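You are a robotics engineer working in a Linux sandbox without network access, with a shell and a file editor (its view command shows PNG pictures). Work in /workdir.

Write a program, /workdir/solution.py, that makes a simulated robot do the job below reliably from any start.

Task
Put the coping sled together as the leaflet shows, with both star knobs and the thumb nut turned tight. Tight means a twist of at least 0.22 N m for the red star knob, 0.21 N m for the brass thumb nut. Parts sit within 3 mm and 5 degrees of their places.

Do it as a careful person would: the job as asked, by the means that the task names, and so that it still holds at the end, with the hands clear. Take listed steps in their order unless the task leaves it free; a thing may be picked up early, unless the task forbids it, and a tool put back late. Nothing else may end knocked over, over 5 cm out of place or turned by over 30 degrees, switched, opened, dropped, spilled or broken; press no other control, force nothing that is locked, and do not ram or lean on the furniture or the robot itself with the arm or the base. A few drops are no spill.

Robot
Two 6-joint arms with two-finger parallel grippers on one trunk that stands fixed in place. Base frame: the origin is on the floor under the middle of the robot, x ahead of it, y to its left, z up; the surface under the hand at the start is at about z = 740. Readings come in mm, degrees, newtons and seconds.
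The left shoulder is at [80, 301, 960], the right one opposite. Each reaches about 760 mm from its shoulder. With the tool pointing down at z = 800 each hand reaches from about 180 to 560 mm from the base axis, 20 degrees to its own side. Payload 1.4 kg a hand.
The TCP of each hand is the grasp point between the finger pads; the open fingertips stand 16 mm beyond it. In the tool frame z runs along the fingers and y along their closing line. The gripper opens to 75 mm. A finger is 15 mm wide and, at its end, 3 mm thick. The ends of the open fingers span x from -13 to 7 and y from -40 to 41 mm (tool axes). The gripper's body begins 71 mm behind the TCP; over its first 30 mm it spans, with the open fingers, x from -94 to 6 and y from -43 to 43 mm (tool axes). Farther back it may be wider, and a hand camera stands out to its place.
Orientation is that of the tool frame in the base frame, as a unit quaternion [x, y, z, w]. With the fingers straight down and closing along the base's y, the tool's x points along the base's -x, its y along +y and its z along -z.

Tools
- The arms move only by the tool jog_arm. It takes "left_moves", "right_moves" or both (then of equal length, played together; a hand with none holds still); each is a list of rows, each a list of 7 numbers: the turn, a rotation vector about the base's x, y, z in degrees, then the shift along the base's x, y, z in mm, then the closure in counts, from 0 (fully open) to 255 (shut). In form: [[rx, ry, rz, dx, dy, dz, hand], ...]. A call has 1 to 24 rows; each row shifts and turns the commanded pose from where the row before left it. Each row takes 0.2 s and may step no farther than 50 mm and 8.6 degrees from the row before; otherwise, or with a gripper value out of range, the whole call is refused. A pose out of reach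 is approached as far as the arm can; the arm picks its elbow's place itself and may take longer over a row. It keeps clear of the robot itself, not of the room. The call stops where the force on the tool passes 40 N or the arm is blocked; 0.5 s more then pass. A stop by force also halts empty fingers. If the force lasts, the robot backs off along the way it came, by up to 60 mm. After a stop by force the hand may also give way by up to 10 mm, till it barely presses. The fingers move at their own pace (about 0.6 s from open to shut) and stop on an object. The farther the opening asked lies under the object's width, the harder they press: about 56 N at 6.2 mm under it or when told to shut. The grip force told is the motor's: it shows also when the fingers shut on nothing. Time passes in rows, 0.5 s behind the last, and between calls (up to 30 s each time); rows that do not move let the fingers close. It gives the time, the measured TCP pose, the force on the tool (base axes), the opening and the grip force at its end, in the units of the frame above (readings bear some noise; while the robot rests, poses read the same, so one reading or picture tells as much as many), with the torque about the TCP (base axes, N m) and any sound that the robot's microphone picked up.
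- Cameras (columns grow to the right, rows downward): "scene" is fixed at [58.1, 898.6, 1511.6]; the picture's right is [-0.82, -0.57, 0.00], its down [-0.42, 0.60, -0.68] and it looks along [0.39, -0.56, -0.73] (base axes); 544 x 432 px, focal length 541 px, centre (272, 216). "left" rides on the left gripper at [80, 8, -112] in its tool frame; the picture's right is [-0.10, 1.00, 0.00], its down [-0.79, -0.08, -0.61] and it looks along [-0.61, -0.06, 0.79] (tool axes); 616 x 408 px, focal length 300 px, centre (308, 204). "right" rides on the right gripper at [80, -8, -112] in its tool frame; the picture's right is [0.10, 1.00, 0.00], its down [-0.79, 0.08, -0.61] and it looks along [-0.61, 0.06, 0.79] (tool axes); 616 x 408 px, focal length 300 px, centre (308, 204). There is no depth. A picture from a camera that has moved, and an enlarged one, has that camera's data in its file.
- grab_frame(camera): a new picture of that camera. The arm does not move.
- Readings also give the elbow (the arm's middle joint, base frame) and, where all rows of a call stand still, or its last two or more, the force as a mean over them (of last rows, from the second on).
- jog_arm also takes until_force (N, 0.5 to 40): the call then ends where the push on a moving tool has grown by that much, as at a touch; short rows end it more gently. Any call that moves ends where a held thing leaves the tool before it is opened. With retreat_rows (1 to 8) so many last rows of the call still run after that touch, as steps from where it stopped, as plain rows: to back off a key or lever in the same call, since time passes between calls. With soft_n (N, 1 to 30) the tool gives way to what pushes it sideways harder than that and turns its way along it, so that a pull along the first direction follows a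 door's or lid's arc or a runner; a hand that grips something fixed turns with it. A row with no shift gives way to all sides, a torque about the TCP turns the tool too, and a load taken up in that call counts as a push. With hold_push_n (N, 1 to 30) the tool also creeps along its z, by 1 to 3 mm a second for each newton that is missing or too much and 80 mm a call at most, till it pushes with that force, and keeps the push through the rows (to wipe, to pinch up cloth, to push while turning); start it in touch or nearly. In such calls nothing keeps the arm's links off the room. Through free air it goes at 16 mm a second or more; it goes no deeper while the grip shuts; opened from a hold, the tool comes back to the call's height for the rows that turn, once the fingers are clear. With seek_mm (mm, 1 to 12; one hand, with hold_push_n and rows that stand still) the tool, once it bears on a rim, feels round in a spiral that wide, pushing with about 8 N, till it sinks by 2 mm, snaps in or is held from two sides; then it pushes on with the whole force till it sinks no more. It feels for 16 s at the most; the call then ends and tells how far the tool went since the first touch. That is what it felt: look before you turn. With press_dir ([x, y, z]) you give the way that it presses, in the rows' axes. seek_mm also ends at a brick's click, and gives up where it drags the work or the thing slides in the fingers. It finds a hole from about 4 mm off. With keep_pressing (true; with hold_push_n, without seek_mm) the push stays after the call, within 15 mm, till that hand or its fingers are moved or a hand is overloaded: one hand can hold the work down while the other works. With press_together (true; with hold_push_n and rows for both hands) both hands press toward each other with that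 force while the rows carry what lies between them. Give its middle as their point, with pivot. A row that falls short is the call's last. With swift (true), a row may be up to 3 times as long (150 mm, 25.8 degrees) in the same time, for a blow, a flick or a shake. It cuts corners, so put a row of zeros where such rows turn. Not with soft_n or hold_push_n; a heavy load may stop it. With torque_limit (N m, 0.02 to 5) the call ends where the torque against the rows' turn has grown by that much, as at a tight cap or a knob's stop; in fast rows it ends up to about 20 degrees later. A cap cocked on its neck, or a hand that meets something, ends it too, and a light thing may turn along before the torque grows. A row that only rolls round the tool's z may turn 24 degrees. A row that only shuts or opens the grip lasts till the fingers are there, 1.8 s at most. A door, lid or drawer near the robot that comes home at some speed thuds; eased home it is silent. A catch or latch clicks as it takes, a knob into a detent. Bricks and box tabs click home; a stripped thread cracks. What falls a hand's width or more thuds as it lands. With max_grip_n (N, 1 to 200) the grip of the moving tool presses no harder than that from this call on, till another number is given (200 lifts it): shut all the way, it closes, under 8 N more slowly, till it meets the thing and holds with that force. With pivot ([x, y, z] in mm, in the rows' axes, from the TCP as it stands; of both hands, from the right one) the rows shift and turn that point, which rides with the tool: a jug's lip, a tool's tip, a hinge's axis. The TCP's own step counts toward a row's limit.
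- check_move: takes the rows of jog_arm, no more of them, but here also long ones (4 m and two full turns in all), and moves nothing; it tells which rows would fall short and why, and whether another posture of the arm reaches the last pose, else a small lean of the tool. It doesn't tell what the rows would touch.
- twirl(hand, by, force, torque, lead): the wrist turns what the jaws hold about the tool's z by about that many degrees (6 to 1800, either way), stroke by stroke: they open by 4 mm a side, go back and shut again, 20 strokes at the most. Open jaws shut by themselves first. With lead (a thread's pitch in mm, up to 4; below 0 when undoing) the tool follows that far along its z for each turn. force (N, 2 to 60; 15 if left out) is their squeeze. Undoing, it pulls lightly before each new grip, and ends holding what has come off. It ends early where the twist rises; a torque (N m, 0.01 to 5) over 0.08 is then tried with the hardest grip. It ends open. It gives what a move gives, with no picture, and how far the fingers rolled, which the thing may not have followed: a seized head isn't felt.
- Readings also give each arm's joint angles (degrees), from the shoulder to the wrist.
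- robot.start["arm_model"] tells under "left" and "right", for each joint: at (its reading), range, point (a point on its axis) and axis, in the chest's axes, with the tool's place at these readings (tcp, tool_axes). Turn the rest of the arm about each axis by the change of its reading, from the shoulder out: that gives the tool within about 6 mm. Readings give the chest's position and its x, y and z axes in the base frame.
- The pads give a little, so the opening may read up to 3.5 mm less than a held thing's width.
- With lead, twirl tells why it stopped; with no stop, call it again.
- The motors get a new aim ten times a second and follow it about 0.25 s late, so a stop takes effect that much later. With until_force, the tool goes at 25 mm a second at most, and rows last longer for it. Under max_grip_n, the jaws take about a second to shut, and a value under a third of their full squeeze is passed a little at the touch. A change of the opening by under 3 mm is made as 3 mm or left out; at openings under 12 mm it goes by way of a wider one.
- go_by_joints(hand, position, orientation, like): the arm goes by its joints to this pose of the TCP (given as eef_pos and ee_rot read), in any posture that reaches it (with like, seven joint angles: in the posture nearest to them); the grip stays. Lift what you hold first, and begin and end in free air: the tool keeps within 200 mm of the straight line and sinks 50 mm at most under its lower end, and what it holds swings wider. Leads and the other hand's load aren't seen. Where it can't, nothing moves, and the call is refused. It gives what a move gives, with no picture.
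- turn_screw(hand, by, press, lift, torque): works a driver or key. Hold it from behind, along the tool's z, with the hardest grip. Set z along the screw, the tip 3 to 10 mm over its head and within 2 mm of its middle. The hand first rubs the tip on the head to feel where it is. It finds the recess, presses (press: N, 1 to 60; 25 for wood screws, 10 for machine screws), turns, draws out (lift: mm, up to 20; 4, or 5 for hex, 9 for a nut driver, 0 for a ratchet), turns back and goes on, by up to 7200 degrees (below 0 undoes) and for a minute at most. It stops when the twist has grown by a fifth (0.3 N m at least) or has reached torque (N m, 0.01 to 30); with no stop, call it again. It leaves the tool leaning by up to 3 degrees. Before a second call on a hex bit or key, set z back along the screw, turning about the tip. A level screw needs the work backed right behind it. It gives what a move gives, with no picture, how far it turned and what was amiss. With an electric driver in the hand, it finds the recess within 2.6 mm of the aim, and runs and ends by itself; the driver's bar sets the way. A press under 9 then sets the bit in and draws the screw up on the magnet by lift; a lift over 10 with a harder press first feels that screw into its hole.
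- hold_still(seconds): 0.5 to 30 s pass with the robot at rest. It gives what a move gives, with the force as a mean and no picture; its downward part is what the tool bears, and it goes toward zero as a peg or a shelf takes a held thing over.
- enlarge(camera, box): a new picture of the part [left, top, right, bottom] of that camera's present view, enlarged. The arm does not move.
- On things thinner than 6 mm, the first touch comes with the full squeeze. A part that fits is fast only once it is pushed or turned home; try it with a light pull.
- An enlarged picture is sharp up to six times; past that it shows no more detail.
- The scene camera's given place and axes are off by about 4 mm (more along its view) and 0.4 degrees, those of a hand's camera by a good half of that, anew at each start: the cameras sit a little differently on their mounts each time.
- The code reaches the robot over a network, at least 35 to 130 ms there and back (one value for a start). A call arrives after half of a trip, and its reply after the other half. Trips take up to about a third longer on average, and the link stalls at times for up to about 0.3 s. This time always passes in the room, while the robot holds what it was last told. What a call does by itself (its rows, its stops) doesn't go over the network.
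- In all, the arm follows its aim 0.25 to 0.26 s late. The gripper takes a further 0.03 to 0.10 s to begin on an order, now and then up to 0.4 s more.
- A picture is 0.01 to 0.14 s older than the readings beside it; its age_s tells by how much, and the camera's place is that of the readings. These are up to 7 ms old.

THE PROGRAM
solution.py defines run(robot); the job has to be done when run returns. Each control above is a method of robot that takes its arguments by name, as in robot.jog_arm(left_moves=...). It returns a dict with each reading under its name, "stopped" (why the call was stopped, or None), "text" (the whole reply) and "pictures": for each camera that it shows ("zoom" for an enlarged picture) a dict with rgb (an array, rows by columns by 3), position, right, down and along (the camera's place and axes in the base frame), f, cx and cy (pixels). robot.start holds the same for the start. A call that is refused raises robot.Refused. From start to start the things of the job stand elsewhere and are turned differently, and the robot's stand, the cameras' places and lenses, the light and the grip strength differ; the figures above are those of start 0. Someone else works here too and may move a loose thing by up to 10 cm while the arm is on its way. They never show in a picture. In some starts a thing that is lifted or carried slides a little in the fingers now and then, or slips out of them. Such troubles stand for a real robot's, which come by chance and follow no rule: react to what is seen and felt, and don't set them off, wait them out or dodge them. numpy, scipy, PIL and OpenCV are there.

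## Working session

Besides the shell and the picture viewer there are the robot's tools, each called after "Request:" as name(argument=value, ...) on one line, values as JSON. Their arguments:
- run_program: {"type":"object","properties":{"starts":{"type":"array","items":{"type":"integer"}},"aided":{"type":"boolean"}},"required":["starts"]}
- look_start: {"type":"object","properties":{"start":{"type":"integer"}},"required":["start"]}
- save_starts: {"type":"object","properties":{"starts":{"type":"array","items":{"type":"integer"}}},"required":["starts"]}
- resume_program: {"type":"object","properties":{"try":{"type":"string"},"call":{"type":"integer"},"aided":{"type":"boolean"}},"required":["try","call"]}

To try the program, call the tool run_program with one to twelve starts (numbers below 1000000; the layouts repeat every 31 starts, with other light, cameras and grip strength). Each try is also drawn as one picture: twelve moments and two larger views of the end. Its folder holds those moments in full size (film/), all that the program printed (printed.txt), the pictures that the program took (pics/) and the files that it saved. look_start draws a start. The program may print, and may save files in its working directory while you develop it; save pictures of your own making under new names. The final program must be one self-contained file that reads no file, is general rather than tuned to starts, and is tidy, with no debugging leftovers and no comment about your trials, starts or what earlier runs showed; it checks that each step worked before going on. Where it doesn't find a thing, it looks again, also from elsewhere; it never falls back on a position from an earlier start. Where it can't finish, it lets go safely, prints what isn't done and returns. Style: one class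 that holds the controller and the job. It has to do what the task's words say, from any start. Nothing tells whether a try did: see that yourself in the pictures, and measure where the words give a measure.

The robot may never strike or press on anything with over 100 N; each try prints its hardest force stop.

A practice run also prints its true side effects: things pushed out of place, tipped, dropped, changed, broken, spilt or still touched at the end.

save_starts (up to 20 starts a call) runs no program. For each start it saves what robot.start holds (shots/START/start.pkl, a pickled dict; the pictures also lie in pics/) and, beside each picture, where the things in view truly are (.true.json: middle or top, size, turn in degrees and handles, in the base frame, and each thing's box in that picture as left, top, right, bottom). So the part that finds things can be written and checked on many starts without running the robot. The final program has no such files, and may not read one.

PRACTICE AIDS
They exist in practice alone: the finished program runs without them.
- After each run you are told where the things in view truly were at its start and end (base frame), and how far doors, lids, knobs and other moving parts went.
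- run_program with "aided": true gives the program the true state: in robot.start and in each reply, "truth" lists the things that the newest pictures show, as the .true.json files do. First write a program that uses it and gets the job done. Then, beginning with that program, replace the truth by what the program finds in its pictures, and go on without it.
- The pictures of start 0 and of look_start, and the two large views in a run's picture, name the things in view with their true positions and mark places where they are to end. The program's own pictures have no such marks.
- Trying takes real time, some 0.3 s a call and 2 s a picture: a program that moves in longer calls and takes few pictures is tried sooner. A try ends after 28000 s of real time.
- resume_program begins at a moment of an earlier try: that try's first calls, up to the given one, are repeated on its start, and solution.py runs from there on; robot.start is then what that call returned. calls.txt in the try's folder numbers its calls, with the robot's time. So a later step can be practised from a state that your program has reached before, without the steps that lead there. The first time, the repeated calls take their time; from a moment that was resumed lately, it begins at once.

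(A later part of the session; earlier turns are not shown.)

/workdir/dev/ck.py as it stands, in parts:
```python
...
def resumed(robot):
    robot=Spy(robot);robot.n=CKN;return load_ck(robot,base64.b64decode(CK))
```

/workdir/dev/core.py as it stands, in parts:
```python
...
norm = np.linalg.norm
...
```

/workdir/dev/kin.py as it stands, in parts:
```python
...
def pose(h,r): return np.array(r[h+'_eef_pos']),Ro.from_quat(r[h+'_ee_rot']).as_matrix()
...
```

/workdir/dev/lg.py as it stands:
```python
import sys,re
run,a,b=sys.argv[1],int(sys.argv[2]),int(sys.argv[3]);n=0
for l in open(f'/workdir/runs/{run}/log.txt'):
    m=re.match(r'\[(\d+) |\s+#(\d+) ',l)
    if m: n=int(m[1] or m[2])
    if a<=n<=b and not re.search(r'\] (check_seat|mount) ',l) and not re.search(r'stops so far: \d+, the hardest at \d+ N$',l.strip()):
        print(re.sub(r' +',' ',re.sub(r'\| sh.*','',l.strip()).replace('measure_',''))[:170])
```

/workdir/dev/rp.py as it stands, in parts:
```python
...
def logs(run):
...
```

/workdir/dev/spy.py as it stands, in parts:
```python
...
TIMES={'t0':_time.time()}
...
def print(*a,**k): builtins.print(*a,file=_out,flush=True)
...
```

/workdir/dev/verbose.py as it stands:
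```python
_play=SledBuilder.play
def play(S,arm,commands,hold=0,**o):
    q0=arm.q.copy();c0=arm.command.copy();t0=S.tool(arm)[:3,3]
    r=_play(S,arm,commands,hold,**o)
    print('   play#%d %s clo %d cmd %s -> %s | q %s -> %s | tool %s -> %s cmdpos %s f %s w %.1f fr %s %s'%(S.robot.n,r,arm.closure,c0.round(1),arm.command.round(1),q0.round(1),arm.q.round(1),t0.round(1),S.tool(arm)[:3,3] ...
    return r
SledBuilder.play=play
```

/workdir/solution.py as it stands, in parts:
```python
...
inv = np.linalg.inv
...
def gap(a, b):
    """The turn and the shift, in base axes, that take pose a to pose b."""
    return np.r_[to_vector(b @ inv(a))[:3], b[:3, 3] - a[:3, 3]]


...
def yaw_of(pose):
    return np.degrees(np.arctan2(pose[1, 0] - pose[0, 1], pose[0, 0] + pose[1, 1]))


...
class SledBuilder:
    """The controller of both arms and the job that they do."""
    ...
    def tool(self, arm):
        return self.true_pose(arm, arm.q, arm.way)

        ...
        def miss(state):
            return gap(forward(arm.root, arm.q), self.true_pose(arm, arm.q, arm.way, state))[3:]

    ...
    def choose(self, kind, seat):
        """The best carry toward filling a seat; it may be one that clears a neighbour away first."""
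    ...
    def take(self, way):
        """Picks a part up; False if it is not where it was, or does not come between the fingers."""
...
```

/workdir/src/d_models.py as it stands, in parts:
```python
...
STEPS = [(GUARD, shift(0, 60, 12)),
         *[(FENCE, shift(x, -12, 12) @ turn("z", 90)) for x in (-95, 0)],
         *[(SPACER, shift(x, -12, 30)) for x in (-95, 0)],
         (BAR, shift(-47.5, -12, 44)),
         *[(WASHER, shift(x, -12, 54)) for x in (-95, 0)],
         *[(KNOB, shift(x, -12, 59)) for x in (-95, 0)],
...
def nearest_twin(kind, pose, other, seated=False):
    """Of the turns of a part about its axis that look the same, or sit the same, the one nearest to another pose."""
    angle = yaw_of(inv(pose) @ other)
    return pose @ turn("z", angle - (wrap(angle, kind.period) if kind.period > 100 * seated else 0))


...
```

```bash
cd /workdir && python3 dev/mont.py 3 0.8 $(for n in 0056 0058 0060 0063 0068 0075 0088 0092 0159; do echo runs/055_start16/f${n}_guard.jpg; done); cat src/c_vis.py; dev/py - <<'E'
from rp import *
L=logs('055_start16')
for n in sorted(L):
    if 52<=n<=97 or 155<n<166: e=L[n];print(n,e['h'],e['q'].round(1),e['width'])
E
```

```text
# ---------------------------------------------------------------- pictures

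EDGE_SWELL = 0.15
CELL = 5.0
GRID = np.stack(np.meshgrid(np.arange(130, 950, CELL), np.arange(-620, 820, CELL), [TABLE], indexing="ij"), -1)[:, :, 0]


def read_picture(picture):
    axes = np.array([picture["right"], picture["down"], picture["along"]], float).T
    pose = shift(picture["position"])
    pose[:3, :3] = Rotation.from_matrix(axes).as_matrix()
    raw = np.asarray(picture["rgb"], np.float32)
    return Record(raw=raw, pose=pose, f=picture["f"], centre=np.array([picture["cx"], picture["cy"]]),
                  size=np.array(raw.shape[1::-1]))


def project(view, points):
    """Pixels of points given in the camera's frame."""
    return points[..., :2] / np.maximum(points[..., 2:], 1.0) * view.f + view.centre


def on_plane(view, camera, pixels, height):
    """Where the rays through pixels meet a level plane above the table; far away if they do not."""
    rays = np.c_[(pixels - view.centre) / view.f, np.ones(len(pixels))] @ camera[:3, :3].T
    return camera[:3, 3] + rays * (TABLE + height - camera[2, 3]) / np.minimum(rays[:, 2:], -1e-3)


def in_frame(view, pixels, margin=0.0):
    return ((pixels > margin) & (pixels < view.size - margin)).all(-1)


def sample(image, pixels):
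    """Bilinear values at a two-dimensional array of pixels."""
    return cv2.remap(image, (pixels - 0.5).astype(np.float32), None, cv2.INTER_LINEAR,
                     borderMode=cv2.BORDER_REPLICATE)


def hidden(points, eye, solids, grow):
    """Which points lie behind one of the solids, as seen from the eye."""
    result = np.zeros(len(points), bool)
    for body in solids:
        normals, offsets = body.planes[:, :3], body.planes[:, 3] - grow
        start = normals @ eye + offsets
        rate = (points - eye) @ normals.T
        with np.errstate(divide="ignore", invalid="ignore"):
            cross = -start / rate
        enter = np.where(rate < 0, cross, 0).max(1)
        leave = np.where(rate > 0, cross, 1).min(1).clip(max=1)
        result |= enter < leave
    return result


def contour(shape, pose, blockers=()):
    """Visible edge points of a shape, with outward normals and groups; pose and blockers in the camera's frame."""
    eye = inv(pose)[:3, 3]
    e = shape.edges
    ray = unit(eye - e[:, :3])
    facing = np.c_[(ray * e[:, 6:9]).sum(1), (ray * e[:, 9:12]).sum(1)]
    is_rim = np.isin(e[:, 12], (FACE, HOLE))
    grazed = (e[:, 12] == WALL) & ((facing > 0) & (facing < 0.16)).any(1)
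    keep = np.where(is_rim, facing[:, 0] > 0, grazed | (facing.prod(1) < 0))
    normal = unit(np.cross(e[:, 3:6], ray))
    normal *= np.where((normal * (e[:, 9:12] + e[:, 6:9] * ~is_rim[:, None])).sum(1) < 0, -1, 1)[:, None]
    points, normals, groups = [e[keep, :3]], [normal[keep]], [np.where((e[:, 12] == WALL) & ~grazed, OUTLINE, e[:, 12])[keep]]
    r = shape.rings
    towards = eye[:2] - r[:, :2]
    cosine = (r[:, 3] * r[:, 4] + (r[:, 2] - eye[2]) * r[:, 5]) / (r[:, 4] * norm(towards, axis=1) + 1e-9)
    r, towards, cosine = (a[np.abs(cosine) < 1] for a in (r, towards, cosine))
    for sign in (1, -1):
        a = np.arctan2(towards[:, 1], towards[:, 0]) + sign * np.arccos(cosine)
        radial = np.c_[np.cos(a), np.sin(a)]
        points.append(np.c_[r[:, :2] + r[:, 3:4] * radial, r[:, 2]])
        normals.append(np.c_[r[:, 4:5] * radial, r[:, 5]])
        groups.append(r[:, 6])
    points, normals, groups = np.vstack(points), np.vstack(normals), np.concatenate(groups).astype(int)
    beside = points + 0.3 * normals * (groups != HOLE)[:, None]
    keep = ~hidden(beside + (beside - eye) * (groups == OUTLINE)[:, None], eye, shape.solids, -0.1)
    keep[keep] = ~hidden(apply(pose, points[keep]), np.zeros(3), blockers, 1.5)
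    return points[keep], normals[keep], groups[keep]


def wood_colour(views):
    """The table's colour in one camera's views."""
    rgb = np.vstack([view.raw[::4, ::4].reshape(-1, 3) for view in views]) + 1
    warm, yellow = rgb[:, 0] / rgb[:, 1], rgb[:, 1] / rgb[:, 2]
    bright = rgb[:, 1] > 0.6 * np.percentile(rgb[:, 1], 90)
    return np.median(rgb[bright & (warm > 0.97) & (warm < 1.35) & (yellow > 1.12) & (yellow < 1.55)], axis=0)


def hues(rgb):
    """The redness, the yellowness and the brightness of colours given as shares of the table's colour."""
    logs = np.log(rgb + 0.04)
    return np.stack([logs[..., 0] - logs[..., 1], logs[..., 1] - logs[..., 2], logs.max(-1)], -1)


def colour_mask(names, rgb):
    """Which colours belong to one of some classes."""
    values, limits = hues(rgb), [np.array(COLOURS[name]).T for name in names.split()]
    return np.any([((values > low) & (values < high)).all(-1) for low, high in limits], axis=0)


def belonging(profiles, colour):
    """For colours sampled from inside a body to outside it: how likely each is the body's own."""
    size, half = (32, 32, 16), profiles.shape[1] // 2
    cells = (hues(profiles) / (0.06, 0.08, 0.27) + (14, 14, 12)).astype(int)
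    cells = np.ravel_multi_index(np.moveaxis(cells, -1, 0), size, mode="clip")
    named = colour_mask(colour, profiles)
    own, other = (ndimage.gaussian_filter(np.bincount(cells[:, side].ravel(), weights[:, side].ravel(),
                                                      np.prod(size)).reshape(size), 0.7).ravel()[cells]
                  for side, weights in ((slice(half - 1), 0.4 + named), (slice(half + 2, None), 1.2 - named)))
    return (own + 0.01) / (own + other + 0.02)


def find_edges(view, pixels, outward, reach, colour, outline):
    """Along each normal: the offset of the likeliest edge, and how far to trust it."""
    step = max(0.5, reach / 12)
    offsets = np.arange(-int(reach / step) - 5, int(reach / step) + 6) * step
    image = cv2.GaussianBlur(view.image, (0, 0), max(0.6, 0.8 * step))
    across = pixels[:, None] + offsets[None, :, None] * outward[:, None]
    sideways = outward[:, None, ::-1] * (1.2, -1.2)
    profile = sum(sample(image, across + k * sideways) for k in (-1, 0, 1)) / 3
    slope = norm(profile[:, 2:] - profile[:, :-2], axis=2) / (2 * step)
    low, middle, high = slope[:, 3:-5], slope[:, 4:-4], slope[:, 5:-3]
    trust = np.minimum(middle * max(step, 1) / (0.02 + 0.05 * profile[:, 5:-5].mean(2)), 1)
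    if outline.any():
        own = belonging(profile[outline], colour)
        trust[outline] *= np.clip(0.8 * (own[:, :-10] + own[:, 2:-8] - own[:, 8:-2] - own[:, 10:]), 0.04, 1)
    score = trust * middle ** 0.5 * ((middle >= low) & (middle >= high)) * np.exp(-(offsets[5:-5] / reach) ** 2)
    best = np.arange(len(pixels)), score.argmax(1)
    peak = 0.5 * (low[best] - high[best]) / np.minimum(low[best] - 2 * middle[best] + high[best], -1e-6)
    return offsets[5:-5][best[1]] + step * peak.clip(-1, 1), trust[best] * (score[best] > 0)


def match_edges(shape, colour, views, pose, blockers, reach):
    """For a shape's edge points: the point, the plane of sight that it should lie in, trust, noise, group."""
    points, normals, groups = contour(shape, pose, blockers)
    seen, matches = apply(pose, points), [np.zeros((0, 9))]
    for view in views:
        pixels = project(view, seen)
        keep = in_frame(view, pixels, 3) & (seen[:, 2] > 20) & ((groups <= FACE) | (reach < 2.5))
        if keep.any():
            scale = view.f / np.median(seen[keep, 2])
            outward, outline = unit((normals[keep] @ pose[:3, :3].T)[:, :2]), groups[keep] <= FACE
            offset, trust = find_edges(view, pixels[keep], outward, max(2.0, reach * scale), colour, outline)
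            edge = (pixels[keep] + offset[:, None] * outward - view.centre) / view.f
            noise = np.full(len(trust), np.hypot(0.35 / scale, reach / 7))
            matches.append(np.c_[points[keep], unit(np.c_[outward, -(outward * edge).sum(1)]), trust, noise, groups[keep]])
    return np.vstack(matches)


def fit(shape, colour, views, prior, spread, blockers=(), reach=6.0, start=None, riders=()):
    """Fits a shape's edges to views from one camera place, with a Gaussian prior on its pose in that camera.

    Riders are parts seated on it, whose edges count too. Gives the pose, its covariance, how many points of the
    outline agree with it, their share of the whole outline and their share of the edges that face along x.
    """
    pose, firmness = prior if start is None else start, inv(block_diag(spread, np.eye(5) * EDGE_SWELL ** 2))
    for reach in [*np.geomspace(reach, 1.0, int(np.log(reach) / 0.45) + 2), 0.8]:
        solids = {rider: moved(rider.kind.shape.solids, pose @ rider.seat) for rider in riders}
        matches = [match_edges(shape, colour, views, pose, sum(solids.values(), list(blockers)), reach)]
        for rider in riders:
            if rider.kind.span:
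                others = sum((solids[other] for other in riders if other is not rider), list(blockers))
                m = match_edges(rider.kind.shape, rider.kind.rim, views, pose @ rider.seat, others, max(reach, 1.5))
                matches.append(np.c_[apply(rider.seat, m[:, :3]), m[:, 3:6], m[:, 6], np.hypot(m[:, 7], 0.5), m[:, 8]])
        points, planes, (trust, noise, groups) = (m := np.vstack(matches))[:, :3], m[:, 3:6], m[:, 6:].T
        outline, swells, swell = 1.0 * (groups <= FACE), np.eye(5)[groups.astype(int)], np.zeros(5)
        for _ in range(3):
            miss = (apply(pose, points) * planes).sum(1) + swells @ swell
            local = planes @ pose[:3, :3]
            rates = np.c_[np.radians(np.cross(points, local)), local, swells]
            weight = trust / (1 + (miss / noise) ** 2 / 2) / (2 * noise) ** 2
            information = rates.T * weight @ rates + firmness
            pull = rates.T @ (weight * miss) + firmness @ np.r_[to_vector(inv(prior) @ pose), swell]
            step = -np.linalg.solve(information, pull)
            pose, swell = pose @ from_vector(step[:6]), swell + step[6:]
        agreeing = (np.abs(miss) < 2.5 * noise + 0.35 * (groups == FACE)) * (trust > 0.4)
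        count, lengthwise = agreeing @ outline, local[:, 0] ** 2
        share, ends = count / max(outline.sum(), 1), agreeing @ lengthwise / max(lengthwise.sum(), 1)
    return Record(pose=pose, spread=inv(information)[:6, :6], swell=swell, count=count, share=share, ends=ends)


def fit_part(kind, view, prior, spread, blockers, reach):
    """Fits a part; until nearly all of its edges agree, it is tried again from poses round the expected one."""
    best = first = fit(kind.shape, kind.rim, [view], prior, spread, blockers, reach)
    nearer = shift(-7 * unit(prior[:3, 3]))
    if kind.span:
        starts = [depth @ prior @ shift(slide, 0) for slide in (0, 5, -5, 12, -12, 20, -20)
                  for depth in (np.eye(4), nearer, inv(nearer))][1:]
    else:
        starts = [shift(step) @ prior for step in ring(4, 0, 4)]
    for start in starts:
        if first.share > 0.25 and best.share + best.ends < 1.85:
            found = fit(kind.shape, kind.rim, [view], prior, spread, blockers, 4, start)
            best = found if found.share + found.ends > best.share + best.ends + 0.04 else best
    best.share = min(best.share, best.ends + 0.3)
    return best


def fit_lying(kind, view, prior, spread, blockers, reach):
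    """Fits a loose part; the guard may lie either way round."""
    found = fit_part(kind, view, prior, spread, blockers, reach)
    if kind is GUARD and found.share + found.ends < 1.85:
        other = fit_part(kind, view, prior @ shift(0, 3.5) @ turn("z", 180), spread, blockers, reach)
        return other if other.share + other.ends > found.share + found.ends + 0.1 else found
    return found


def silhouette(view, bodies, grow=0):
    """The pixels that convex bodies cover, each given by its corners in the camera's frame."""
    mask = np.zeros(view.size[::-1], np.uint8)
    for points in bodies:
        points = points[points[:, 2] > 5]
        if len(points) > 2:
            corners = cv2.convexHull(((project(view, points).clip(-4000, 4000) - 0.5) * 8).astype(np.int32))
            cv2.fillConvexPoly(mask, corners, 1, shift=3)
    return cv2.dilate(mask, np.ones((2 * grow + 1,) * 2, np.uint8)) > 0


def plan_view(view, camera, mask, height):
    """A mask's values over the grid of the table, at a height; 0 where the view does not show the cell."""
    seen = apply(inv(camera), GRID + (0, 0, height))
    pixels = project(view, seen)
    values = sample(np.where(view.hand, 0, mask).astype(np.float32), pixels)
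    return values * (in_frame(view, pixels) & (seen[..., 2] > 20))


def match_rectangle(inner, outer, half_size, depth, yaws):
    """The score and the pose of the rectangle with the most of one plan inside its edge and of another outside."""
    reach = int(norm(half_size) / CELL) + 7
    cells = np.mgrid[-reach:reach + 1, -reach:reach + 1].transpose(1, 2, 0) * CELL
    best = (-1, None)
    for yaw in yaws:
        beyond = (np.abs(cells @ turn("z", yaw)[:2, :2]) - half_size).max(2)
        inside, around = (((beyond >= low) & (beyond < high)).astype(np.float32) for low, high in ((-depth, 0), (0, 22)))
        score = np.sqrt(cv2.filter2D(inner, -1, inside / inside.sum(), borderType=0).clip(0)
                        * cv2.filter2D(outer, -1, around / around.sum(), borderType=0).clip(0))
        i, j = np.unravel_index(score.argmax(), score.shape)
        if score[i, j] > best[0]:
            best = score[i, j], on_table(*GRID[i, j, :2], yaw)
    return best


def match_base(view, camera, against=None):
    """Matches a green rectangle on wood; all else counts against its inside, or only one colour if that is named."""
    green, wood = (1.0 * colour_mask(name, view.image) for name in ("green", "wood"))
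    inner = green - (1 - green if against is None else colour_mask(against, view.image))
    return match_rectangle(plan_view(view, camera, inner, 10), plan_view(view, camera, wood - green, 10),
                           (125, 75), 75, range(0, 180, 5))


def wood_around(view, shape, pose):
    """The share of wood in the 5 mm round a shape whose pose in the camera is given."""
    bodies = [apply(pose, body.points) for body in shape.solids]
    around = silhouette(view, bodies, int(5 * view.f / pose[2, 3]) + 2) & ~silhouette(view, bodies, 2) & ~view.hand
    return colour_mask("woody", view.image[around]).mean() if around.any() else 0.0


def cropped(view, corner, size, scale):
    return Record(f=view.f * scale, centre=(view.centre - corner) * scale, size=np.ceil(size * scale).astype(int))


def match_blobs(view, camera, kind, rests):
    """Poses, each a turn of one of the resting poses, in which a kind of part would fill a patch of its colour."""
    mask = cv2.morphologyEx((colour_mask(kind.colour, view.image) & ~view.hand).astype(np.uint8), cv2.MORPH_CLOSE,
                            np.ones((3, 3)))
    mask = cv2.morphologyEx(mask, cv2.MORPH_OPEN, np.ones((3, 3)))
    count, labels, boxes, centres = cv2.connectedComponentsWithStats(mask)
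    matches = []
    for i in np.flatnonzero(boxes[1:, 4] > 40) + 1:
        point = on_plane(view, camera, centres[i:i + 1], kind.height / 2)[0]
        per_mm = view.f / apply(inv(camera), point)[2]
        if not 0.1 < boxes[i, 4] / per_mm ** 2 / kind.area < 2.2:
            continue
        corner = boxes[i, :2] + boxes[i, 2:4] / 2 - kind.radius * 1.7 * per_mm
        scale = 70 / (kind.radius * 3.4 * per_mm)
        crop = cropped(view, corner, np.full(2, 70 / scale), scale)
        pixels = np.dstack(np.meshgrid(*[np.arange(n) + 0.5 for n in crop.size]))
        source = pixels / scale + corner
        shown = in_frame(view, source) & (sample(view.hand.astype(np.float32), source) == 0)
        blob = (sample((labels == i).astype(np.float32), source) > 0.5) & shown
        best = (0.45, None)
        for rest, period in rests:
            for yaw in np.arange(0, period or 1, 9):
                pose = on_table(*point[:2], yaw) @ rest
                for _ in range(3):
                    cover = silhouette(crop, [apply(inv(camera) @ pose, body.points) for body in kind.shape.solids])
                    seen = cover & shown
                    if not (seen & blob).any():
                        break
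                    overlap = (seen & blob).sum() / (seen | blob).sum() * min(1, 1.6 * seen.sum() / cover.sum())
                    best = max(best, (overlap, pose), key=lambda match: match[0])
                    ends = on_plane(crop, camera, np.array([pixels[seen].mean(0), pixels[blob].mean(0)]), kind.height / 2)
                    pose = shift(ends[1] - ends[0]) @ pose
        if best[1] is not None:
            matches.append(best)
    return matches
55 left [  8.7  67.9  36.3  67.  -33.3 -82.9] 37.9
56 left [  8.7  67.9  36.2  67.  -33.3 -83. ] 37.9
58 left [  5.   69.6  40.5  60.4 -32.9 -78.5] 37.9
60 left [  4.6  70.4  42.   58.7 -32.8 -77.8] 37.9
63 left [  5.4  69.6  39.9  59.9 -32.7 -78.8] 37.9
65 left [  4.7  70.6  42.6  57.9 -32.6 -77.5] 37.9
68 left [  5.8  70.5  36.7  62.9 -32.7 -78.9] 37.9
70 left [  4.7  71.7  37.2  61.7 -32.4 -77.8] 37.9
71 left [  4.7  71.7  37.2  61.6 -32.4 -77.8] 37.9
75 left [-4.2 39.2 72.  44.5  2.9  4.1] 75.0
77 left [  3.2  69.2  33.3  75.1 -13.6 -93.2] 26.6
78 left [  3.2  69.3  33.2  75.2 -13.6 -93.3] 26.6
79 left [  3.2  69.3  33.1  75.2 -13.6 -93.3] 26.6
81 left [-3.8 34.9 83.2 38.6  2.7  3.6] 74.5
83 left [  6.2  67.2  34.7  71.4 -23.2 -80.5] 38.5
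84 left [  6.2  67.2  34.2  71.4 -23.3 -80.5] 38.5
87 left [  1.8  77.9  28.5  66.7 -22.6 -75.8] 38.5
88 left [  1.8  77.1  27.9  65.9 -22.6 -75.9] 38.5
91 left [  1.9  77.9  28.   67.1 -22.6 -76. ] 38.7
92 left [  1.9  77.5  27.9  66.7 -22.6 -76. ] 38.7
93 left [  1.9  77.4  27.9  66.5 -22.6 -76. ] 38.7
94 left [  1.9  77.3  28.   66.5 -22.6 -76. ] 38.7
95 left [  1.9  77.3  28.1  66.4 -22.6 -76. ] 38.7
96 left [  1.9  77.3  28.2  66.4 -22.6 -76. ] 38.7
156 left [ 11.8  70.4  38.6  68.2 -43.  -87.5] 38.5
157 left [ 11.8  70.4  38.5  68.2 -43.1 -87.5] 38.5
159 left [  8.2  69.   44.2  58.  -43.  -80.9] 38.5
161 left [  8.   69.4  46.2  54.9 -42.7 -80.9] 38.5
163 left [  7.9  69.2  46.4  54.9 -42.6 -81. ] 5.2
165 left [  8.   65.5  41.6  63.1 -42.7 -81. ] 5.2
```

View /tmp/m.png

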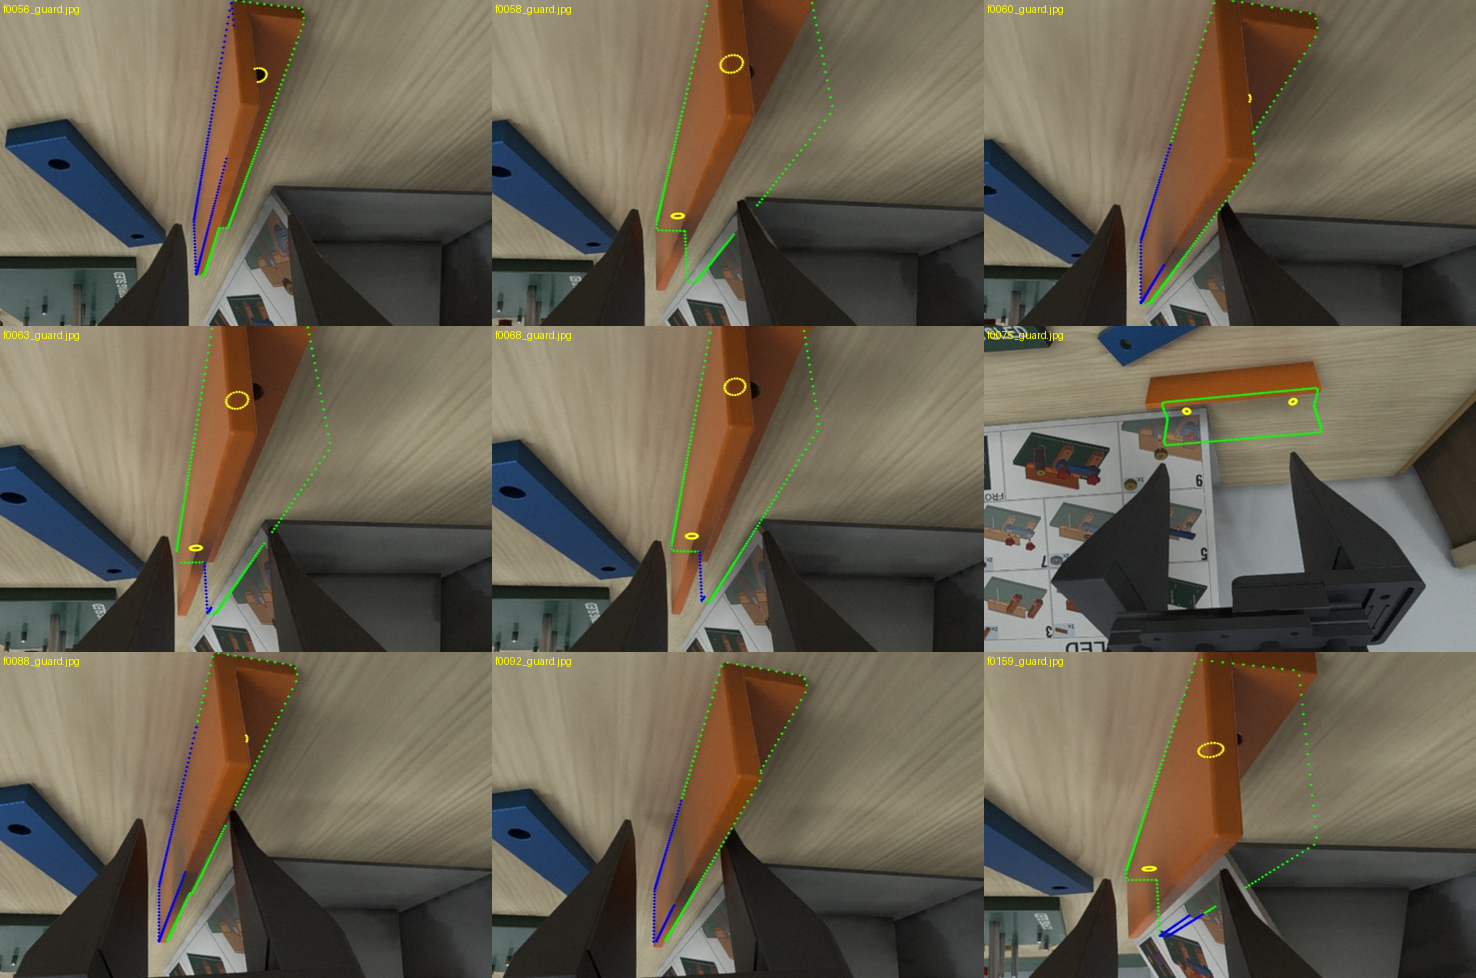

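```bash
cd /workdir && cp -r src /tmp/src_055 && cat > dev/t24.py <<'E'
_ml=SledBuilder.measure_loose
def ml(S,arm,part,*a):
    r=_ml(S,arm,part,*a)
    if 'G' in TIMES: print('     miss(tool axes)',(inv(S.tool(arm))@nearest_twin(part.kind,part.pose,TIMES['P'])@TIMES['G'])[:3,3].round(1),'base',gap(S.tool(arm),nearest_twin(part.kind,part.pose,TIMES['P'])@TIMES['G']).round(1),'part',part.pose[:3,3].round(1),round(yaw_of(part.pose),1))
    return r
SledBuilder.measure_loose=ml
_rf2=SledBuilder.reach_for
def rf(S,arm,part,grasp):
    TIMES['G'],TIMES['P']=grasp,part.pose;r=_rf2(S,arm,part,grasp);del TIMES['G'];return r
SledBuilder.reach_for=rf
def run(robot):
    S=resumed(robot);S.steps=STEPS[sum(p.mounted for p in S.parts):]
    for a in S.arms.values(): print(a.name,a.friction.T,S.state[a.errors],a.command,a.q)
    way=S.choose(*S.steps[0]); print(S.take(way))
E
python3 dev/build.py dev/spy.py dev/ck.py dev/trace.py dev/verbose.py dev/t24.py 055_start16:51 && python3 -m py_compile solution.py && echo ok; cat src/d_models.py
```

```text
ok


# ---------------------------------------------------------------- the hand and the things of the job

# Limits of log(red / green), log(green / blue) and log(brightest), all relative to the table's wood.
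COLOURS = {
    "wood": ((-0.05, 0.06), (-0.07, 0.09), (-0.9, 0.6)),
    "woody": ((-0.05, 0.16), (-0.08, 0.3), (-1.2, 1)),
    "green": ((-2, -0.22), (-0.3, 0.3), (-2.2, 0.1)),
    "dark": ((-0.35, 0.12), (-0.75, 0.02), (-4, -0.62)),
    "shade": ((-2, 0.1), (-0.7, 0.4), (-4, -0.85)),
    "white": ((-0.2, -0.04), (-0.35, -0.1), (-0.6, 1)),
    "cherry": ((0.27, 0.55), (0.02, 0.36), (-1.4, 0.4)),
    "orange": ((0.35, 1.5), (0.33, 3), (-1.4, 0.7)),
    "warm": ((0.16, 1.5), (-0.25, 3), (-2, 0.7)),
    "red": ((0.5, 3), (-0.45, 0.2), (-2, 0.3)),
    "blue": ((-3, -0.28), (-3, -0.42), (-2.2, 0.5)),
    "slate": ((-0.6, -0.08), (-0.6, -0.08), (-2.5, -0.2)),
    "walnut": ((0.1, 0.38), (-0.17, 0.22), (-2.2, -0.55)),
    "brass": ((-0.02, 0.38), (0.28, 3), (-1.8, 0.8)),
    "steel": ((-0.25, -0.04), (-0.42, -0.12), (-1.4, 0.6)),
}


def finger(side):
    """A finger's two blades, with its inner face at y = 0."""
    tip = [(x, y, 15) for x in (6, -6.3) for y in (0, 2.7)]
    waist = [(x, y, -11) for x in (6, -26) for y in (0, 7.25)]
    root = [(x, y, z) for x, z in ((6, -51), (6, -67), (-57, -49), (-57, -67)) for y in (2.5, 23.8)]
    return np.array(tip + waist) * (1, side, 1), np.array(waist + root) * (1, side, 1)


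OPEN_FINGERS = join(*[hull(blade + (0, side * 37.5, 0), 1.5) for side in (1, -1) for blade in finger(side)])
FINGERS = {side: [solid(blade) for blade in finger(side)]
           + block((-94, -57), sorted((0, side * 22)), (-67, -47)).solids for side in (1, -1)}
HOUSING = block((-94, 8), (-48, 48), (-101, -57)).solids
WRIST = block((-82, -6), (-38, 38), (-205, -100)).solids + block((-10, 90), (-14, 14), (-134, -116)).solids + [
    solid([(x, y, z) for x, z in ((91, -103.5), (107.5, -124.8), (85.4, -141.8), (69, -120.5)) for y in (-23, 23)])]


def hand_solids(opening):
    return HOUSING + [body for side in (1, -1) for body in moved(FINGERS[side], shift(0, side * opening / 2))]


def stud(x, y, top):
    tip = lathe([(4, top - 16), (4, top - 1.9), (3.05, top)], (x, y), METAL, 16, 2.2)
    return join(piece(tip.edges[np.abs(tip.edges[:, 2] - top + 2) < 1], tip.rings), holes([(x, y)], 3.05, top, 16),
                piece(solids=lathe([(4, 12), (4, top - 2), (3, top)], (x, y)).solids))


def pin(x, y):
    tip = lathe([(3, 12), (3, PIN_TOP - 1.2), (1.85, PIN_TOP)], (x, y), METAL, 12, 99)
    return join(piece(tip.edges[tip.edges[:, 2] == PIN_TOP], solids=tip.solids), holes([(x, y)], 3, PIN_TOP - 1.2, 12))


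STUDS = {"A": (-95, -12, 74.8), "B": (0, -12, 74.8), "C": (78, -20, 95.2)}
PINS, PIN_TOP = [(-95, -50), (-95, 26), (0, -50), (0, 26), (-60, 60), (60, 60)], 24.0
LETTERING = np.array([[(x, y, 12) for x in np.arange(40, 112, 1.5)] for y in (-66, -64, -62, -60)])
BASE = join(block((-125, 125), (-75, 75), (0, 12), step=4), *[stud(*s) for s in STUDS.values()], *[pin(*p) for p in PINS])
BASE_SKIN = skin(BASE.solids)
PEG_HEIGHT = 17.0
BOARD_SKIN = skin(join(block((-55, 55), (-22, 22), (0, 10)),
                       *[lathe([(8, 10), (8, PEG_HEIGHT - 1)], (x, 0)) for x in (-30, 30)]).solids)
TRUNK_SKIN = skin(block((100, 166), (-440, 440), (60, 118)).solids, 12)
LEAFLET_SKIN = skin([solid([(x, y, z) for x in (-210, 210) for y, z in ((0, 0), (130, 266), (193, 0))])], 12)


def kind(name, colour, shape, period, width, tips, pinch, place=0.0, lead=0.0, rim=None):
    """A sort of part, which looks the same after a turn by period (0: by any turn).

    It is that wide between the fingers. They close along its y on y = place, lead mm short of its middle,
    with their tips and the middle of their touch at those heights. Rim is its colour seen at a slant.
    """
    span = np.abs(shape.edges[shape.edges[:, 12] == HOLE, 0]).max(initial=0) * (period > 100)
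    extent = np.ptp(np.vstack([body.points for body in shape.solids]), axis=0)
    return Record(name=name, colour=colour, rim=rim or colour, shape=shape, period=period, width=width, tips=tips,
                  pinch=pinch, place=place, lead=lead, skin=skin(shape.solids), height=extent[2],
                  span=span, radius=norm(extent) / 2, area=np.sort(extent)[1:].prod())


GUARD = kind("chip guard", "orange", join(
    block((-85, 85), (-10.65, 9), (0, 5.7)), block((-85, 85), (8.6, 14.15), (0, 41.8), group=WALL),
    holes([(-60, 0), (60, 0)], 3.55, 5.7)), 360, 6, 20, 31, place=11.4, lead=20, rim="warm")
FENCE = kind("fence block", "cherry", join(
    block((-54, 54), (-13, 13), (0, 18), 0.35), holes([(0, 0)], 4.6, 18), holes([(-38, 0), (38, 0)], 3.5, 18)),
    180, 26, 3, 11, rim="warm")
SPACER = kind("spacer", "dark", join(
    lathe([(9.5, 0), (10, 0.5), (10, 13.5), (9.5, 14)]), holes([(0, 0)], 4.55, 14)), 0, 20, 2.5, 8, rim="shade")
BAR = kind("clamp bar", "blue", join(
    block((-66, 66), (-15, 15), (0, 10), 0.25), holes([(-47.5, 0), (47.5, 0)], 4.7, 10)), 180, 30, 2, 6,
    rim="blue slate")
WASHER = kind("washer", "steel", join(
    lathe([(13.5, 0), (14, 0.5), (14, 4.5), (13.5, 5)], group=METAL), holes([(0, 0)], 4.5, 5),
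    piece(circle((0, 0), 13.8, 4.8, (0, 1), (1, 0), FACE))), 0, 28, -2, 2.5)
KNOB = kind("star knob", "red", join(
    star([(16.8, 10.1), (18.4, 12), (18.4, 21), (16.8, 23.1)], 2.5), lathe([(10.2, 0), (10.2, 10.1)])), 72, 37.5, 10, 17)
GRIP = kind("walnut grip", "walnut", join(
    lathe([(17.8, 0), (17.8, 5.1), (13.5, 12.4), (16.4, 30), (16.45, 57.8), (12.6, 70)], splits=(2,)),
    holes([(0, 0)], 4.55, 70)), 0, 33, 33, 45)
NUT = kind("thumb nut", "brass", join(
    lathe([(14, 6.3), (14.5, 6.8), (14.5, 14.3), (13.6, 15.7)]), lathe([(8.7, 0), (8.7, 6.3)]), holes([(0, 0)], 4.35, 15.7)),
    0, 28.6, 4.5, 10.5)
STUD = kind("stud", "steel", lathe([(4, 12), (4, STUDS["B"][2])]), 0, 8, 30, 42)
KINDS = (GUARD, FENCE, SPACER, BAR, WASHER, KNOB, GRIP, NUT)

# The leaflet's order: each part's kind and its seat on the base.
STEPS = [(GUARD, shift(0, 60, 12)),
         *[(FENCE, shift(x, -12, 12) @ turn("z", 90)) for x in (-95, 0)],
         *[(SPACER, shift(x, -12, 30)) for x in (-95, 0)],
         (BAR, shift(-47.5, -12, 44)),
         *[(WASHER, shift(x, -12, 54)) for x in (-95, 0)],
         *[(KNOB, shift(x, -12, 59)) for x in (-95, 0)],
         (GRIP, shift(78, -20, 12)),
         (NUT, shift(78, -20, 82))]
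SLED_SKIN = np.vstack([BASE_SKIN] + [apply(seat, kind.skin) for kind, seat in STEPS])

THREADED, PITCH = (KNOB, NUT), 1.25
TIGHT = 0.38  # N m, a good margin over what is asked
BEARING = 9.0  # N, with which the hand holds the base down while it tightens
NEAR_SEAT = 3.0
HOVER, ROOM = 50.0, 24.0
TILTS = {15: 0.0, 5: 1.5, 25: 0.7, 35: 2.5, 45: 5.0}  # each with the cost of using it
STRETCHES = {50: 7.0, 55: 9.0, 60: 11.0, 65: 13.0, 70: 15.0}
RELAY_COST = 4.0
FAILED_NEAR = np.array([15, 15, 15, 25, 25, 25])  # tool poses this near to one that has failed cost more
# Where the hands look from: swing and reach from the shoulder, height, yaw and tilt; mirrored for the right arm.
STATIONS = ((30, 300, 250, 30, 0), (25, 420, 200, 10, 5), (-10, 300, 250, -10, 0), (-15, 430, 190, -40, 10),
            (-45, 380, 220, -20, 0), (-40, 420, 200, -75, 0), (5, 200, 250, 30, -10))
MORE_STATIONS = ((50, 380, 220, 50, 5), (5, 500, 190, 5, 20), (-30, 500, 190, -30, 20), (10, 330, 170, 70, 0),
                 (-25, 280, 200, -90, -10))


def tips_at(kind, tilt):
    """How high the fingertips take a part: higher than usual where the camera would touch the table."""
    t = np.radians(tilt)
    return max(kind.tips, 101.5 * np.sin(t) - 140.3 * np.cos(t) + 7)


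def grasp_on(kind, heading, tilt):
    """The tool's pose in a part's frame."""
    t = np.radians(tilt)
    height = tips_at(kind, tilt) + 15.5 * np.cos(t) + 6 * np.sin(t)
    back = kind.lead + (10 if tilt in STRETCHES else (height - kind.pinch) * np.tan(t))
    return shift(0, kind.place, height) @ turn("z", heading) @ tool_pose((-back, 0, 0), 0, tilt)


def swung(kind, heading, skew):
    """How a part swings round when the fingers shut on it askew."""
    pivot = shift(0, kind.place) @ turn("z", heading) @ shift(-kind.lead, 0)
    return pivot @ turn("z", skew) @ inv(pivot)


def opening_for(kind, skew=0):
    return min(kind.width + 16 + 0.8 * abs(skew), 71)


def fits_between(kind, opening):
    """Whether shut fingers read the opening that they have on that kind of part."""
    return abs(opening + 1.5 - kind.width) < 4


def hover_over(kind, tool):
    """Where the tool waits before a grasp, so that its camera has the whole part in view."""
    slant = max(180 - lean_of(tool) - 28, 0)
    back = unit(tool[:3, 0] * (1, 1, 0)) * max(0.4 * kind.radius * (kind.period > 100), slant)
    return shift(back + (0, 0, HOVER - 0.4 * slant)) @ tool


def nearest_twin(kind, pose, other, seated=False):
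    """Of the turns of a part about its axis that look the same, or sit the same, the one nearest to another pose."""
    angle = yaw_of(inv(pose) @ other)
    return pose @ turn("z", angle - (wrap(angle, kind.period) if kind.period > 100 * seated else 0))


def entries(seat):
    """The heights over its seat at which a part meets the tips of its studs and of its pins."""
    tips = [top for x, y, top in STUDS.values() if abs(y - seat[1, 3]) < 1 and abs(x - seat[0, 3]) < 50][:1]
    return [top - seat[2, 3] for top in tips + [PIN_TOP] * int(seat[2, 3] < PIN_TOP and seat[0, 3] < 50)]


def footprint(x, y):
    """Points that cover a rectangle with those half sizes."""
    return np.array([(a, b, 0) for a in np.linspace(-x, x, int(x / 5)) for b in np.linspace(-y, y, int(y / 5))])


def strain(span):
    """The cost of fine work that far from the shoulder."""
    return np.maximum(span - 490, 0) / 12


def cheapest(ways):
    return min(ways, key=lambda way: way.cost, default=Record(cost=np.inf))


def least(options):
    return min((cost for cost, _, _ in options.values()), default=40)


def link(starts, ends, part, target):
    """The cheapest carry that takes a part with one set of options and leaves it at a target with another."""
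    return cheapest(Record(part=part, cost=cost + ends[key][0], hand=key[0], tilt=key[1], heading=heading, skew=skew,
                           seated=False, target=target @ turn("z", ends[key][1] - heading))
                    for key, (cost, heading, skew) in starts.items() if key in ends)


def closure_for(opening):
    return int(np.clip(255 * (1 - opening / 75), 0, 255))
```

Request:
resume_program(try="055_start16", call=51)

```text
start 16: the program ran to its end; ended at 115 s after 18 calls; force stops 0; side effects: cs guard is still touched; picture: runs/056_start16/film.png
truly, at the start (base frame, mm): green sled base middle [521.0, -3.0, 787.0], turned 88.0 degrees; cherry fence block middle [403.0, 346.0, 749.0], turned -62.0 degrees; black spacer middle [376.0, 8.0, 747.0], turned -99.0 degrees; thick steel washer middle [556.0, -192.0, 759.0], turned -114.0 degrees; cherry fence block middle [401.0, 199.0, 749.0], turned 40.0 degrees; black spacer middle [364.0, 48.0, 747.0], turned -175.0 degrees; thick steel washer middle [532.0, -247.0, 759.0], turned -114.0 degrees; blue clamp bar middle [549.0, 229.0, 745.0], turned -70.0 degrees; walnut grip middle [574.0, -380.0, 775.0], turned -96.0 degrees; orange chip guard middle [617.0, 276.0, 761.0], turned 90.0 degrees; red star knob middle [368.0, -80.0, 752.0], turned -28.0 degrees; red star knob middle [400.0, -229.0, 752.0], turned -48.0 degrees; brass thumb nut middle [464.0, -167.0, 748.0], turned 174.0 degrees; peg board middle [544.0, -219.0, 751.0], turned -114.0 degrees
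truly, at the end (base frame, mm): green sled base middle [482.0, -5.0, 787.0], turned 88.0 degrees; cherry fence block middle [403.0, 346.0, 749.0], turned -62.0 degrees; black spacer middle [376.0, 8.0, 747.0], turned -99.0 degrees; thick steel washer middle [556.0, -192.0, 759.0], turned -114.0 degrees; cherry fence block middle [401.0, 199.0, 749.0], turned 40.0 degrees; black spacer middle [364.0, 48.0, 747.0], turned -175.0 degrees; thick steel washer middle [532.0, -247.0, 759.0], turned -114.0 degrees; blue clamp bar middle [549.0, 229.0, 745.0], turned -70.0 degrees; walnut grip middle [574.0, -380.0, 775.0], turned -96.0 degrees; orange chip guard middle [620.0, 278.0, 811.0], turned 105.0 degrees; red star knob middle [368.0, -80.0, 752.0], turned -28.0 degrees; red star knob middle [400.0, -229.0, 752.0], turned -48.0 degrees; brass thumb nut middle [464.0, -167.0, 748.0], turned 174.0 degrees; leaflet middle [749.0, 34.0, 873.0], turned -91.0 degrees
```

```bash
cd /workdir && cut -c1-420 runs/056_start16/log.txt
```

```text
left [[-0.02 -0.11 -0.24 -0.18 -0.09 -0.16]
 [ 0.54  1.57  1.08  0.89  1.08  0.82]] [ 0.62  1.41  1.07  2.14 -1.84 -0.75  0.18  0.08  0.04  0.09  0.17  0.11  0.24  1.13  0.18 -1.11 12.04  3.05  6.38] [43.36  8.22 96.14 74.68  1.88 -3.5 ] [43.43  7.4  96.75 75.42  1.09 -2.81]
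right [[-0.13 -0.35 -0.03 -0.03  0.04  0.01]
 [ 0.34  1.85  1.01  1.27  1.15  0.74]] [-0.18  0.97 -0.35  4.13 -1.26  0.4   0.17  0.07  0.03  0.11  0.19  0.11  0.08  0.95  0.26 -0.67  9.75  2.4  -0.33] [ 39.75  20.48  92.16  44.85  -6.3  -19.55] [ 39.47  22.5   90.92  43.54  -5.13 -18.89]
   play#52 True clo 0 cmd [ 39.8  20.5  92.2  44.9  -6.3 -19.5] -> [-44.6   3.7  99.5  73.3   2.    4.6] | q [ 39.5  22.5  90.9  43.5  -5.1 -18.9] -> [-44.3   4.9  98.7  71.9   0.7   4. ] | tool [390.5 -42.4 919.7] -> [ 248.1 -480.7  981.2] cmdpos [-5.4  8.   2.7] f [ 6. -4.  3.] w 74.5 fr [-0.1 -0.4 -0.  -0.   0.   0. ] [0.3 1.8 1.  1.3 1.1 0.7]
   play#54 True clo 125 cmd [43.4  7.5 96.7 75.4  1.1 -2.8] -> [  8.2  69.1  35.6  67.6 -34.3 -83.9] | q [43.4  7.4 96.7 75.6  1.  -2.8] -> [  8.6  67.7  36.7  66.4 -33.1 -82.8] | tool [253.2 476.6 983.2] -> [609.7 328.1 822.5] cmdpos [-2.3 -7.4 -7.2] f [-14.  -3.  -0.] w 37.9 fr [-0.  -0.1 -0.2 -0.2 -0.1 -0.2] [0.5 1.6 1.1 0.9 1.1 0.8]
[57 102s] measure_loose sh 1.00/1.00 n 129 d [-0.8  0.4 -0.1  0.4 -2.1  2.7]
   play#58 True clo 125 cmd [  8.6  67.7  36.7  66.4 -33.1 -82.8] -> [  4.5  72.   39.8  60.3 -31.6 -77.5] | q [  8.7  68.7  36.1  67.5 -33.2 -82.8] -> [  5.   70.1  39.5  61.1 -32.5 -78.3] | tool [605.5 332.  816.4] -> [609.4 299.5 788. ] cmdpos [ -4.7  -1.9 -18.6] f [2. 1. 2.] w 37.9 fr [ 0.1 -0.2 -0.2  0.  -0.1 -0.2] [0.5 1.4 1.  0.7 1.1 0.9]
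[59 105s] measure_loose sh 0.44/0.14 n 89 d [ 0.3 -0.1 -0.   0.  -1.6 -3.1]
     miss(tool axes) [ 3.5 -0.6 11.5] base [  0.1  -0.3   0.1   0.3  -3.8 -11.5] part [623.1 270.9 741.7] 89.8
   play#60 True clo 125 cmd [  4.5  72.   39.8  60.3 -31.6 -77.5] -> [  4.1  70.   42.4  57.2 -31.6 -76.8] | q [  4.9  70.2  39.3  61.1 -32.6 -78.2] -> [  4.6  70.5  41.   58.8 -32.5 -77.6] | tool [610.5 298.2 789.3] -> [610.9 295.5 779.5] cmdpos [ 0.2 -2.5 -3.1] f [7. 3. 1.] w 37.9 fr [ 0.1 -0.1 -0.4  0.  -0.1 -0.1] [0.5 1.5 0.8 0.7 1.1 0.9]
[62 109s] measure_loose sh 0.99/1.00 n 106 d [-0.9  0.4 -0.1  6.5  1.5  3.9]
     miss(tool axes) [ 2.8 -0.2 -1.9] base [ 0.1 -0.2 -0.2 -1.   3.2 -0. ] part [622.3 274.4 743.9] 89.7
[62 109s] reach_for True calls 5 miss [ 2.8 -0.2 -1.9]
   play#63 True clo 255 cmd [  4.1  70.   42.4  57.2 -31.6 -76.8] -> [  4.1  70.   42.4  57.2 -31.6 -76.8] | q [  4.6  70.5  40.9  58.8 -32.6 -77.5] -> [  4.5  70.5  41.3  58.4 -32.6 -77.5] | tool [611.1 294.7 780.1] -> [610.6 294.5 778. ] cmdpos [ 0.5 -1.5 -1.6] f [7. 1. 2.] w 5.2 fr [ 0.  -0.1 -0.2 -0.1 -0.1 -0.1] [0.5 1.5 1.  0.9 1.1 0.9]
[64 113s] measure_held True w 5.2 sh 0.96/0.99 n 105 d [ 0.3  0.6 -0.3  0.6  0.8 -0.1]
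   play#65 True clo 255 cmd [  4.1  70.   42.4  57.2 -31.6 -76.8] -> [  4.6  66.3  32.5  68.8 -32.9 -77.6] | q [  4.5  70.5  41.2  58.4 -32.7 -77.4] -> [  4.6  67.9  34.7  67.  -32.7 -77.6] | tool [611.1 294.1 778.8] -> [612.6 294.8 830.2] cmdpos [ 3.7 -0.5 24.1] f [-3. -0. -4.] w 5.2 fr [ 0.  -0.1 -0.2 -0.1 -0.1 -0.1] [0.5 1.5 1.  0.9 1.1 0.9]
[69 114s] measure_held True w 5.2 sh 0.98/0.79 n 223 d [ 0.1 -0.1  0.1  0.   0.  -0. ]
[69 114s] take True
True
```

```bash
cd /workdir && cat > dev/creep.py <<'E'
from rp import *
import re,os
R=[]
for d in sorted(glob.glob('/workdir/runs/04[35]_start*')+glob.glob('/workdir/runs/05[15]_start*')):
    run=d.split('/')[-1];L=logs(run);N=np.array(sorted(L))
    for l in open(d+'/log.txt'):
        m=re.match(r'\[(\d+) \d+s\] stroke (\w+) h ([-\d.]+) from ([-\d]+) to ([-\d]+)',l)
        if m:
            n=int(m[1]);i=np.searchsorted(N,n)
            if i+2>=len(N): continue
            a=L[N[i]];b=L[N[i+2]]
            s0,s1=a['state'][:3],b['state'][:3]
            root=np.array([60,300*(1 if a['h']=='left' else -1)]);out=(s0[:2]-root)/np.linalg.norm(s0[:2]-root)
            R.append((a['q'][2],(s1-s0)[:2]@out,np.linalg.norm((s1-s0)[:2]),s1[2]-s0[2],float(m[3]),int(m[4])-int(m[5]),run))
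A=np.array([r[:6] for r in R])
for lo,hi in ((0,30),(30,35),(35,40),(40,45),(45,50),(50,60),(60,70),(70,90),(90,180)):
    s=A[(A[:,0]>=lo)&(A[:,0]<hi)&(A[:,4]>1)]
    if len(s): print(lo,hi,len(s),'outward mean %.2f'%s[:,1].mean(),'norm mean %.2f p95 %.2f max %.1f'%(s[:,2].mean(),np.percentile(s[:,2],95),s[:,2].max()),'yaw %.2f'%s[:,3].mean())
for r in R:
    if r[2]>6: print(np.round(r[:6],1),r[6])
E
dev/py dev/creep.py; python3 dev/lg.py 055_start167 670 712 | cut -c1-220
```

```text
0 30 4 outward mean 1.80 norm mean 1.89 p95 4.58 max 5.2 yaw -0.04
30 35 8 outward mean 1.15 norm mean 1.35 p95 2.89 max 3.3 yaw 0.01
35 40 24 outward mean 0.20 norm mean 0.99 p95 1.59 max 1.8 yaw 0.04
40 45 13 outward mean -0.21 norm mean 1.11 p95 1.70 max 1.8 yaw 0.23
45 50 52 outward mean 0.03 norm mean 0.96 p95 2.00 max 2.2 yaw -0.06
50 60 174 outward mean 0.01 norm mean 0.68 p95 1.53 max 3.6 yaw 0.01
60 70 165 outward mean -0.39 norm mean 0.82 p95 1.78 max 3.2 yaw -0.06
70 90 560 outward mean 0.01 norm mean 0.87 p95 1.90 max 5.6 yaw -0.09
90 180 300 outward mean -0.22 norm mean 0.69 p95 1.50 max 2.7 yaw 0.07
[64.6  6.9  7.3 -7.9  1.  46. ] 043_start40
[ 69.2  -6.6   6.9 -29.4   0.1  66. ] 043_start70
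[670 880s] inspect [-0.1 -0.1 38.1 -0.1 -0.3 0.3] sh 0.90/0.90 n 76 d [-0. -0.1 -9.9 0. -0.3 -0.2]
#689 jog_arm: stops so far: 1, the hardest at 40 N / stopped in row 4 (right hand): the force on the tool passed its limit at 40 N (the readings are from after the stop);
[690 919s] stroke False h 0.3 from 476 to 298 w 37.2: 0.07/471 -0.01/457 0.08/444 0.07/430 0.10/416 0.06/401 0.07/387 0.02/373 0.04/359 0.06/345 -0.03/331 0.06/317 0.08/3
[693 920s] inspect None sh 0.08/0.09 n 4 d [ 0. -0.1 -10.1 -0.3 -0.1 -0.8]
[697 928s] inspect [ 0.1 -0.1 -0.1 0. -0.1 -0.8] sh 0.07/0.03 n 7 d [ 0.2 -0. 6.3 0.1 -0.4 -4.5]
[697 928s] review [ 0.13 -0.06 -0.11 0.01 -0.07 -0.76]
[697 928s] plan_strokes ('left', 15, 426.0, 234.0, 5.1)
[702 941s] inspect [-0.1 -0.3 0.1 -0.5 -0.6 -0.2] sh 0.96/0.96 n 80 d [-0. -0.3 24. -0.4 -0.7 0.7]
[712 959s] stroke True h -0.2 from 405 to 374 w 36.5: 0.09/402 0.21/388 0.29/385 0.30/381 0.38/377 0.43/374
```

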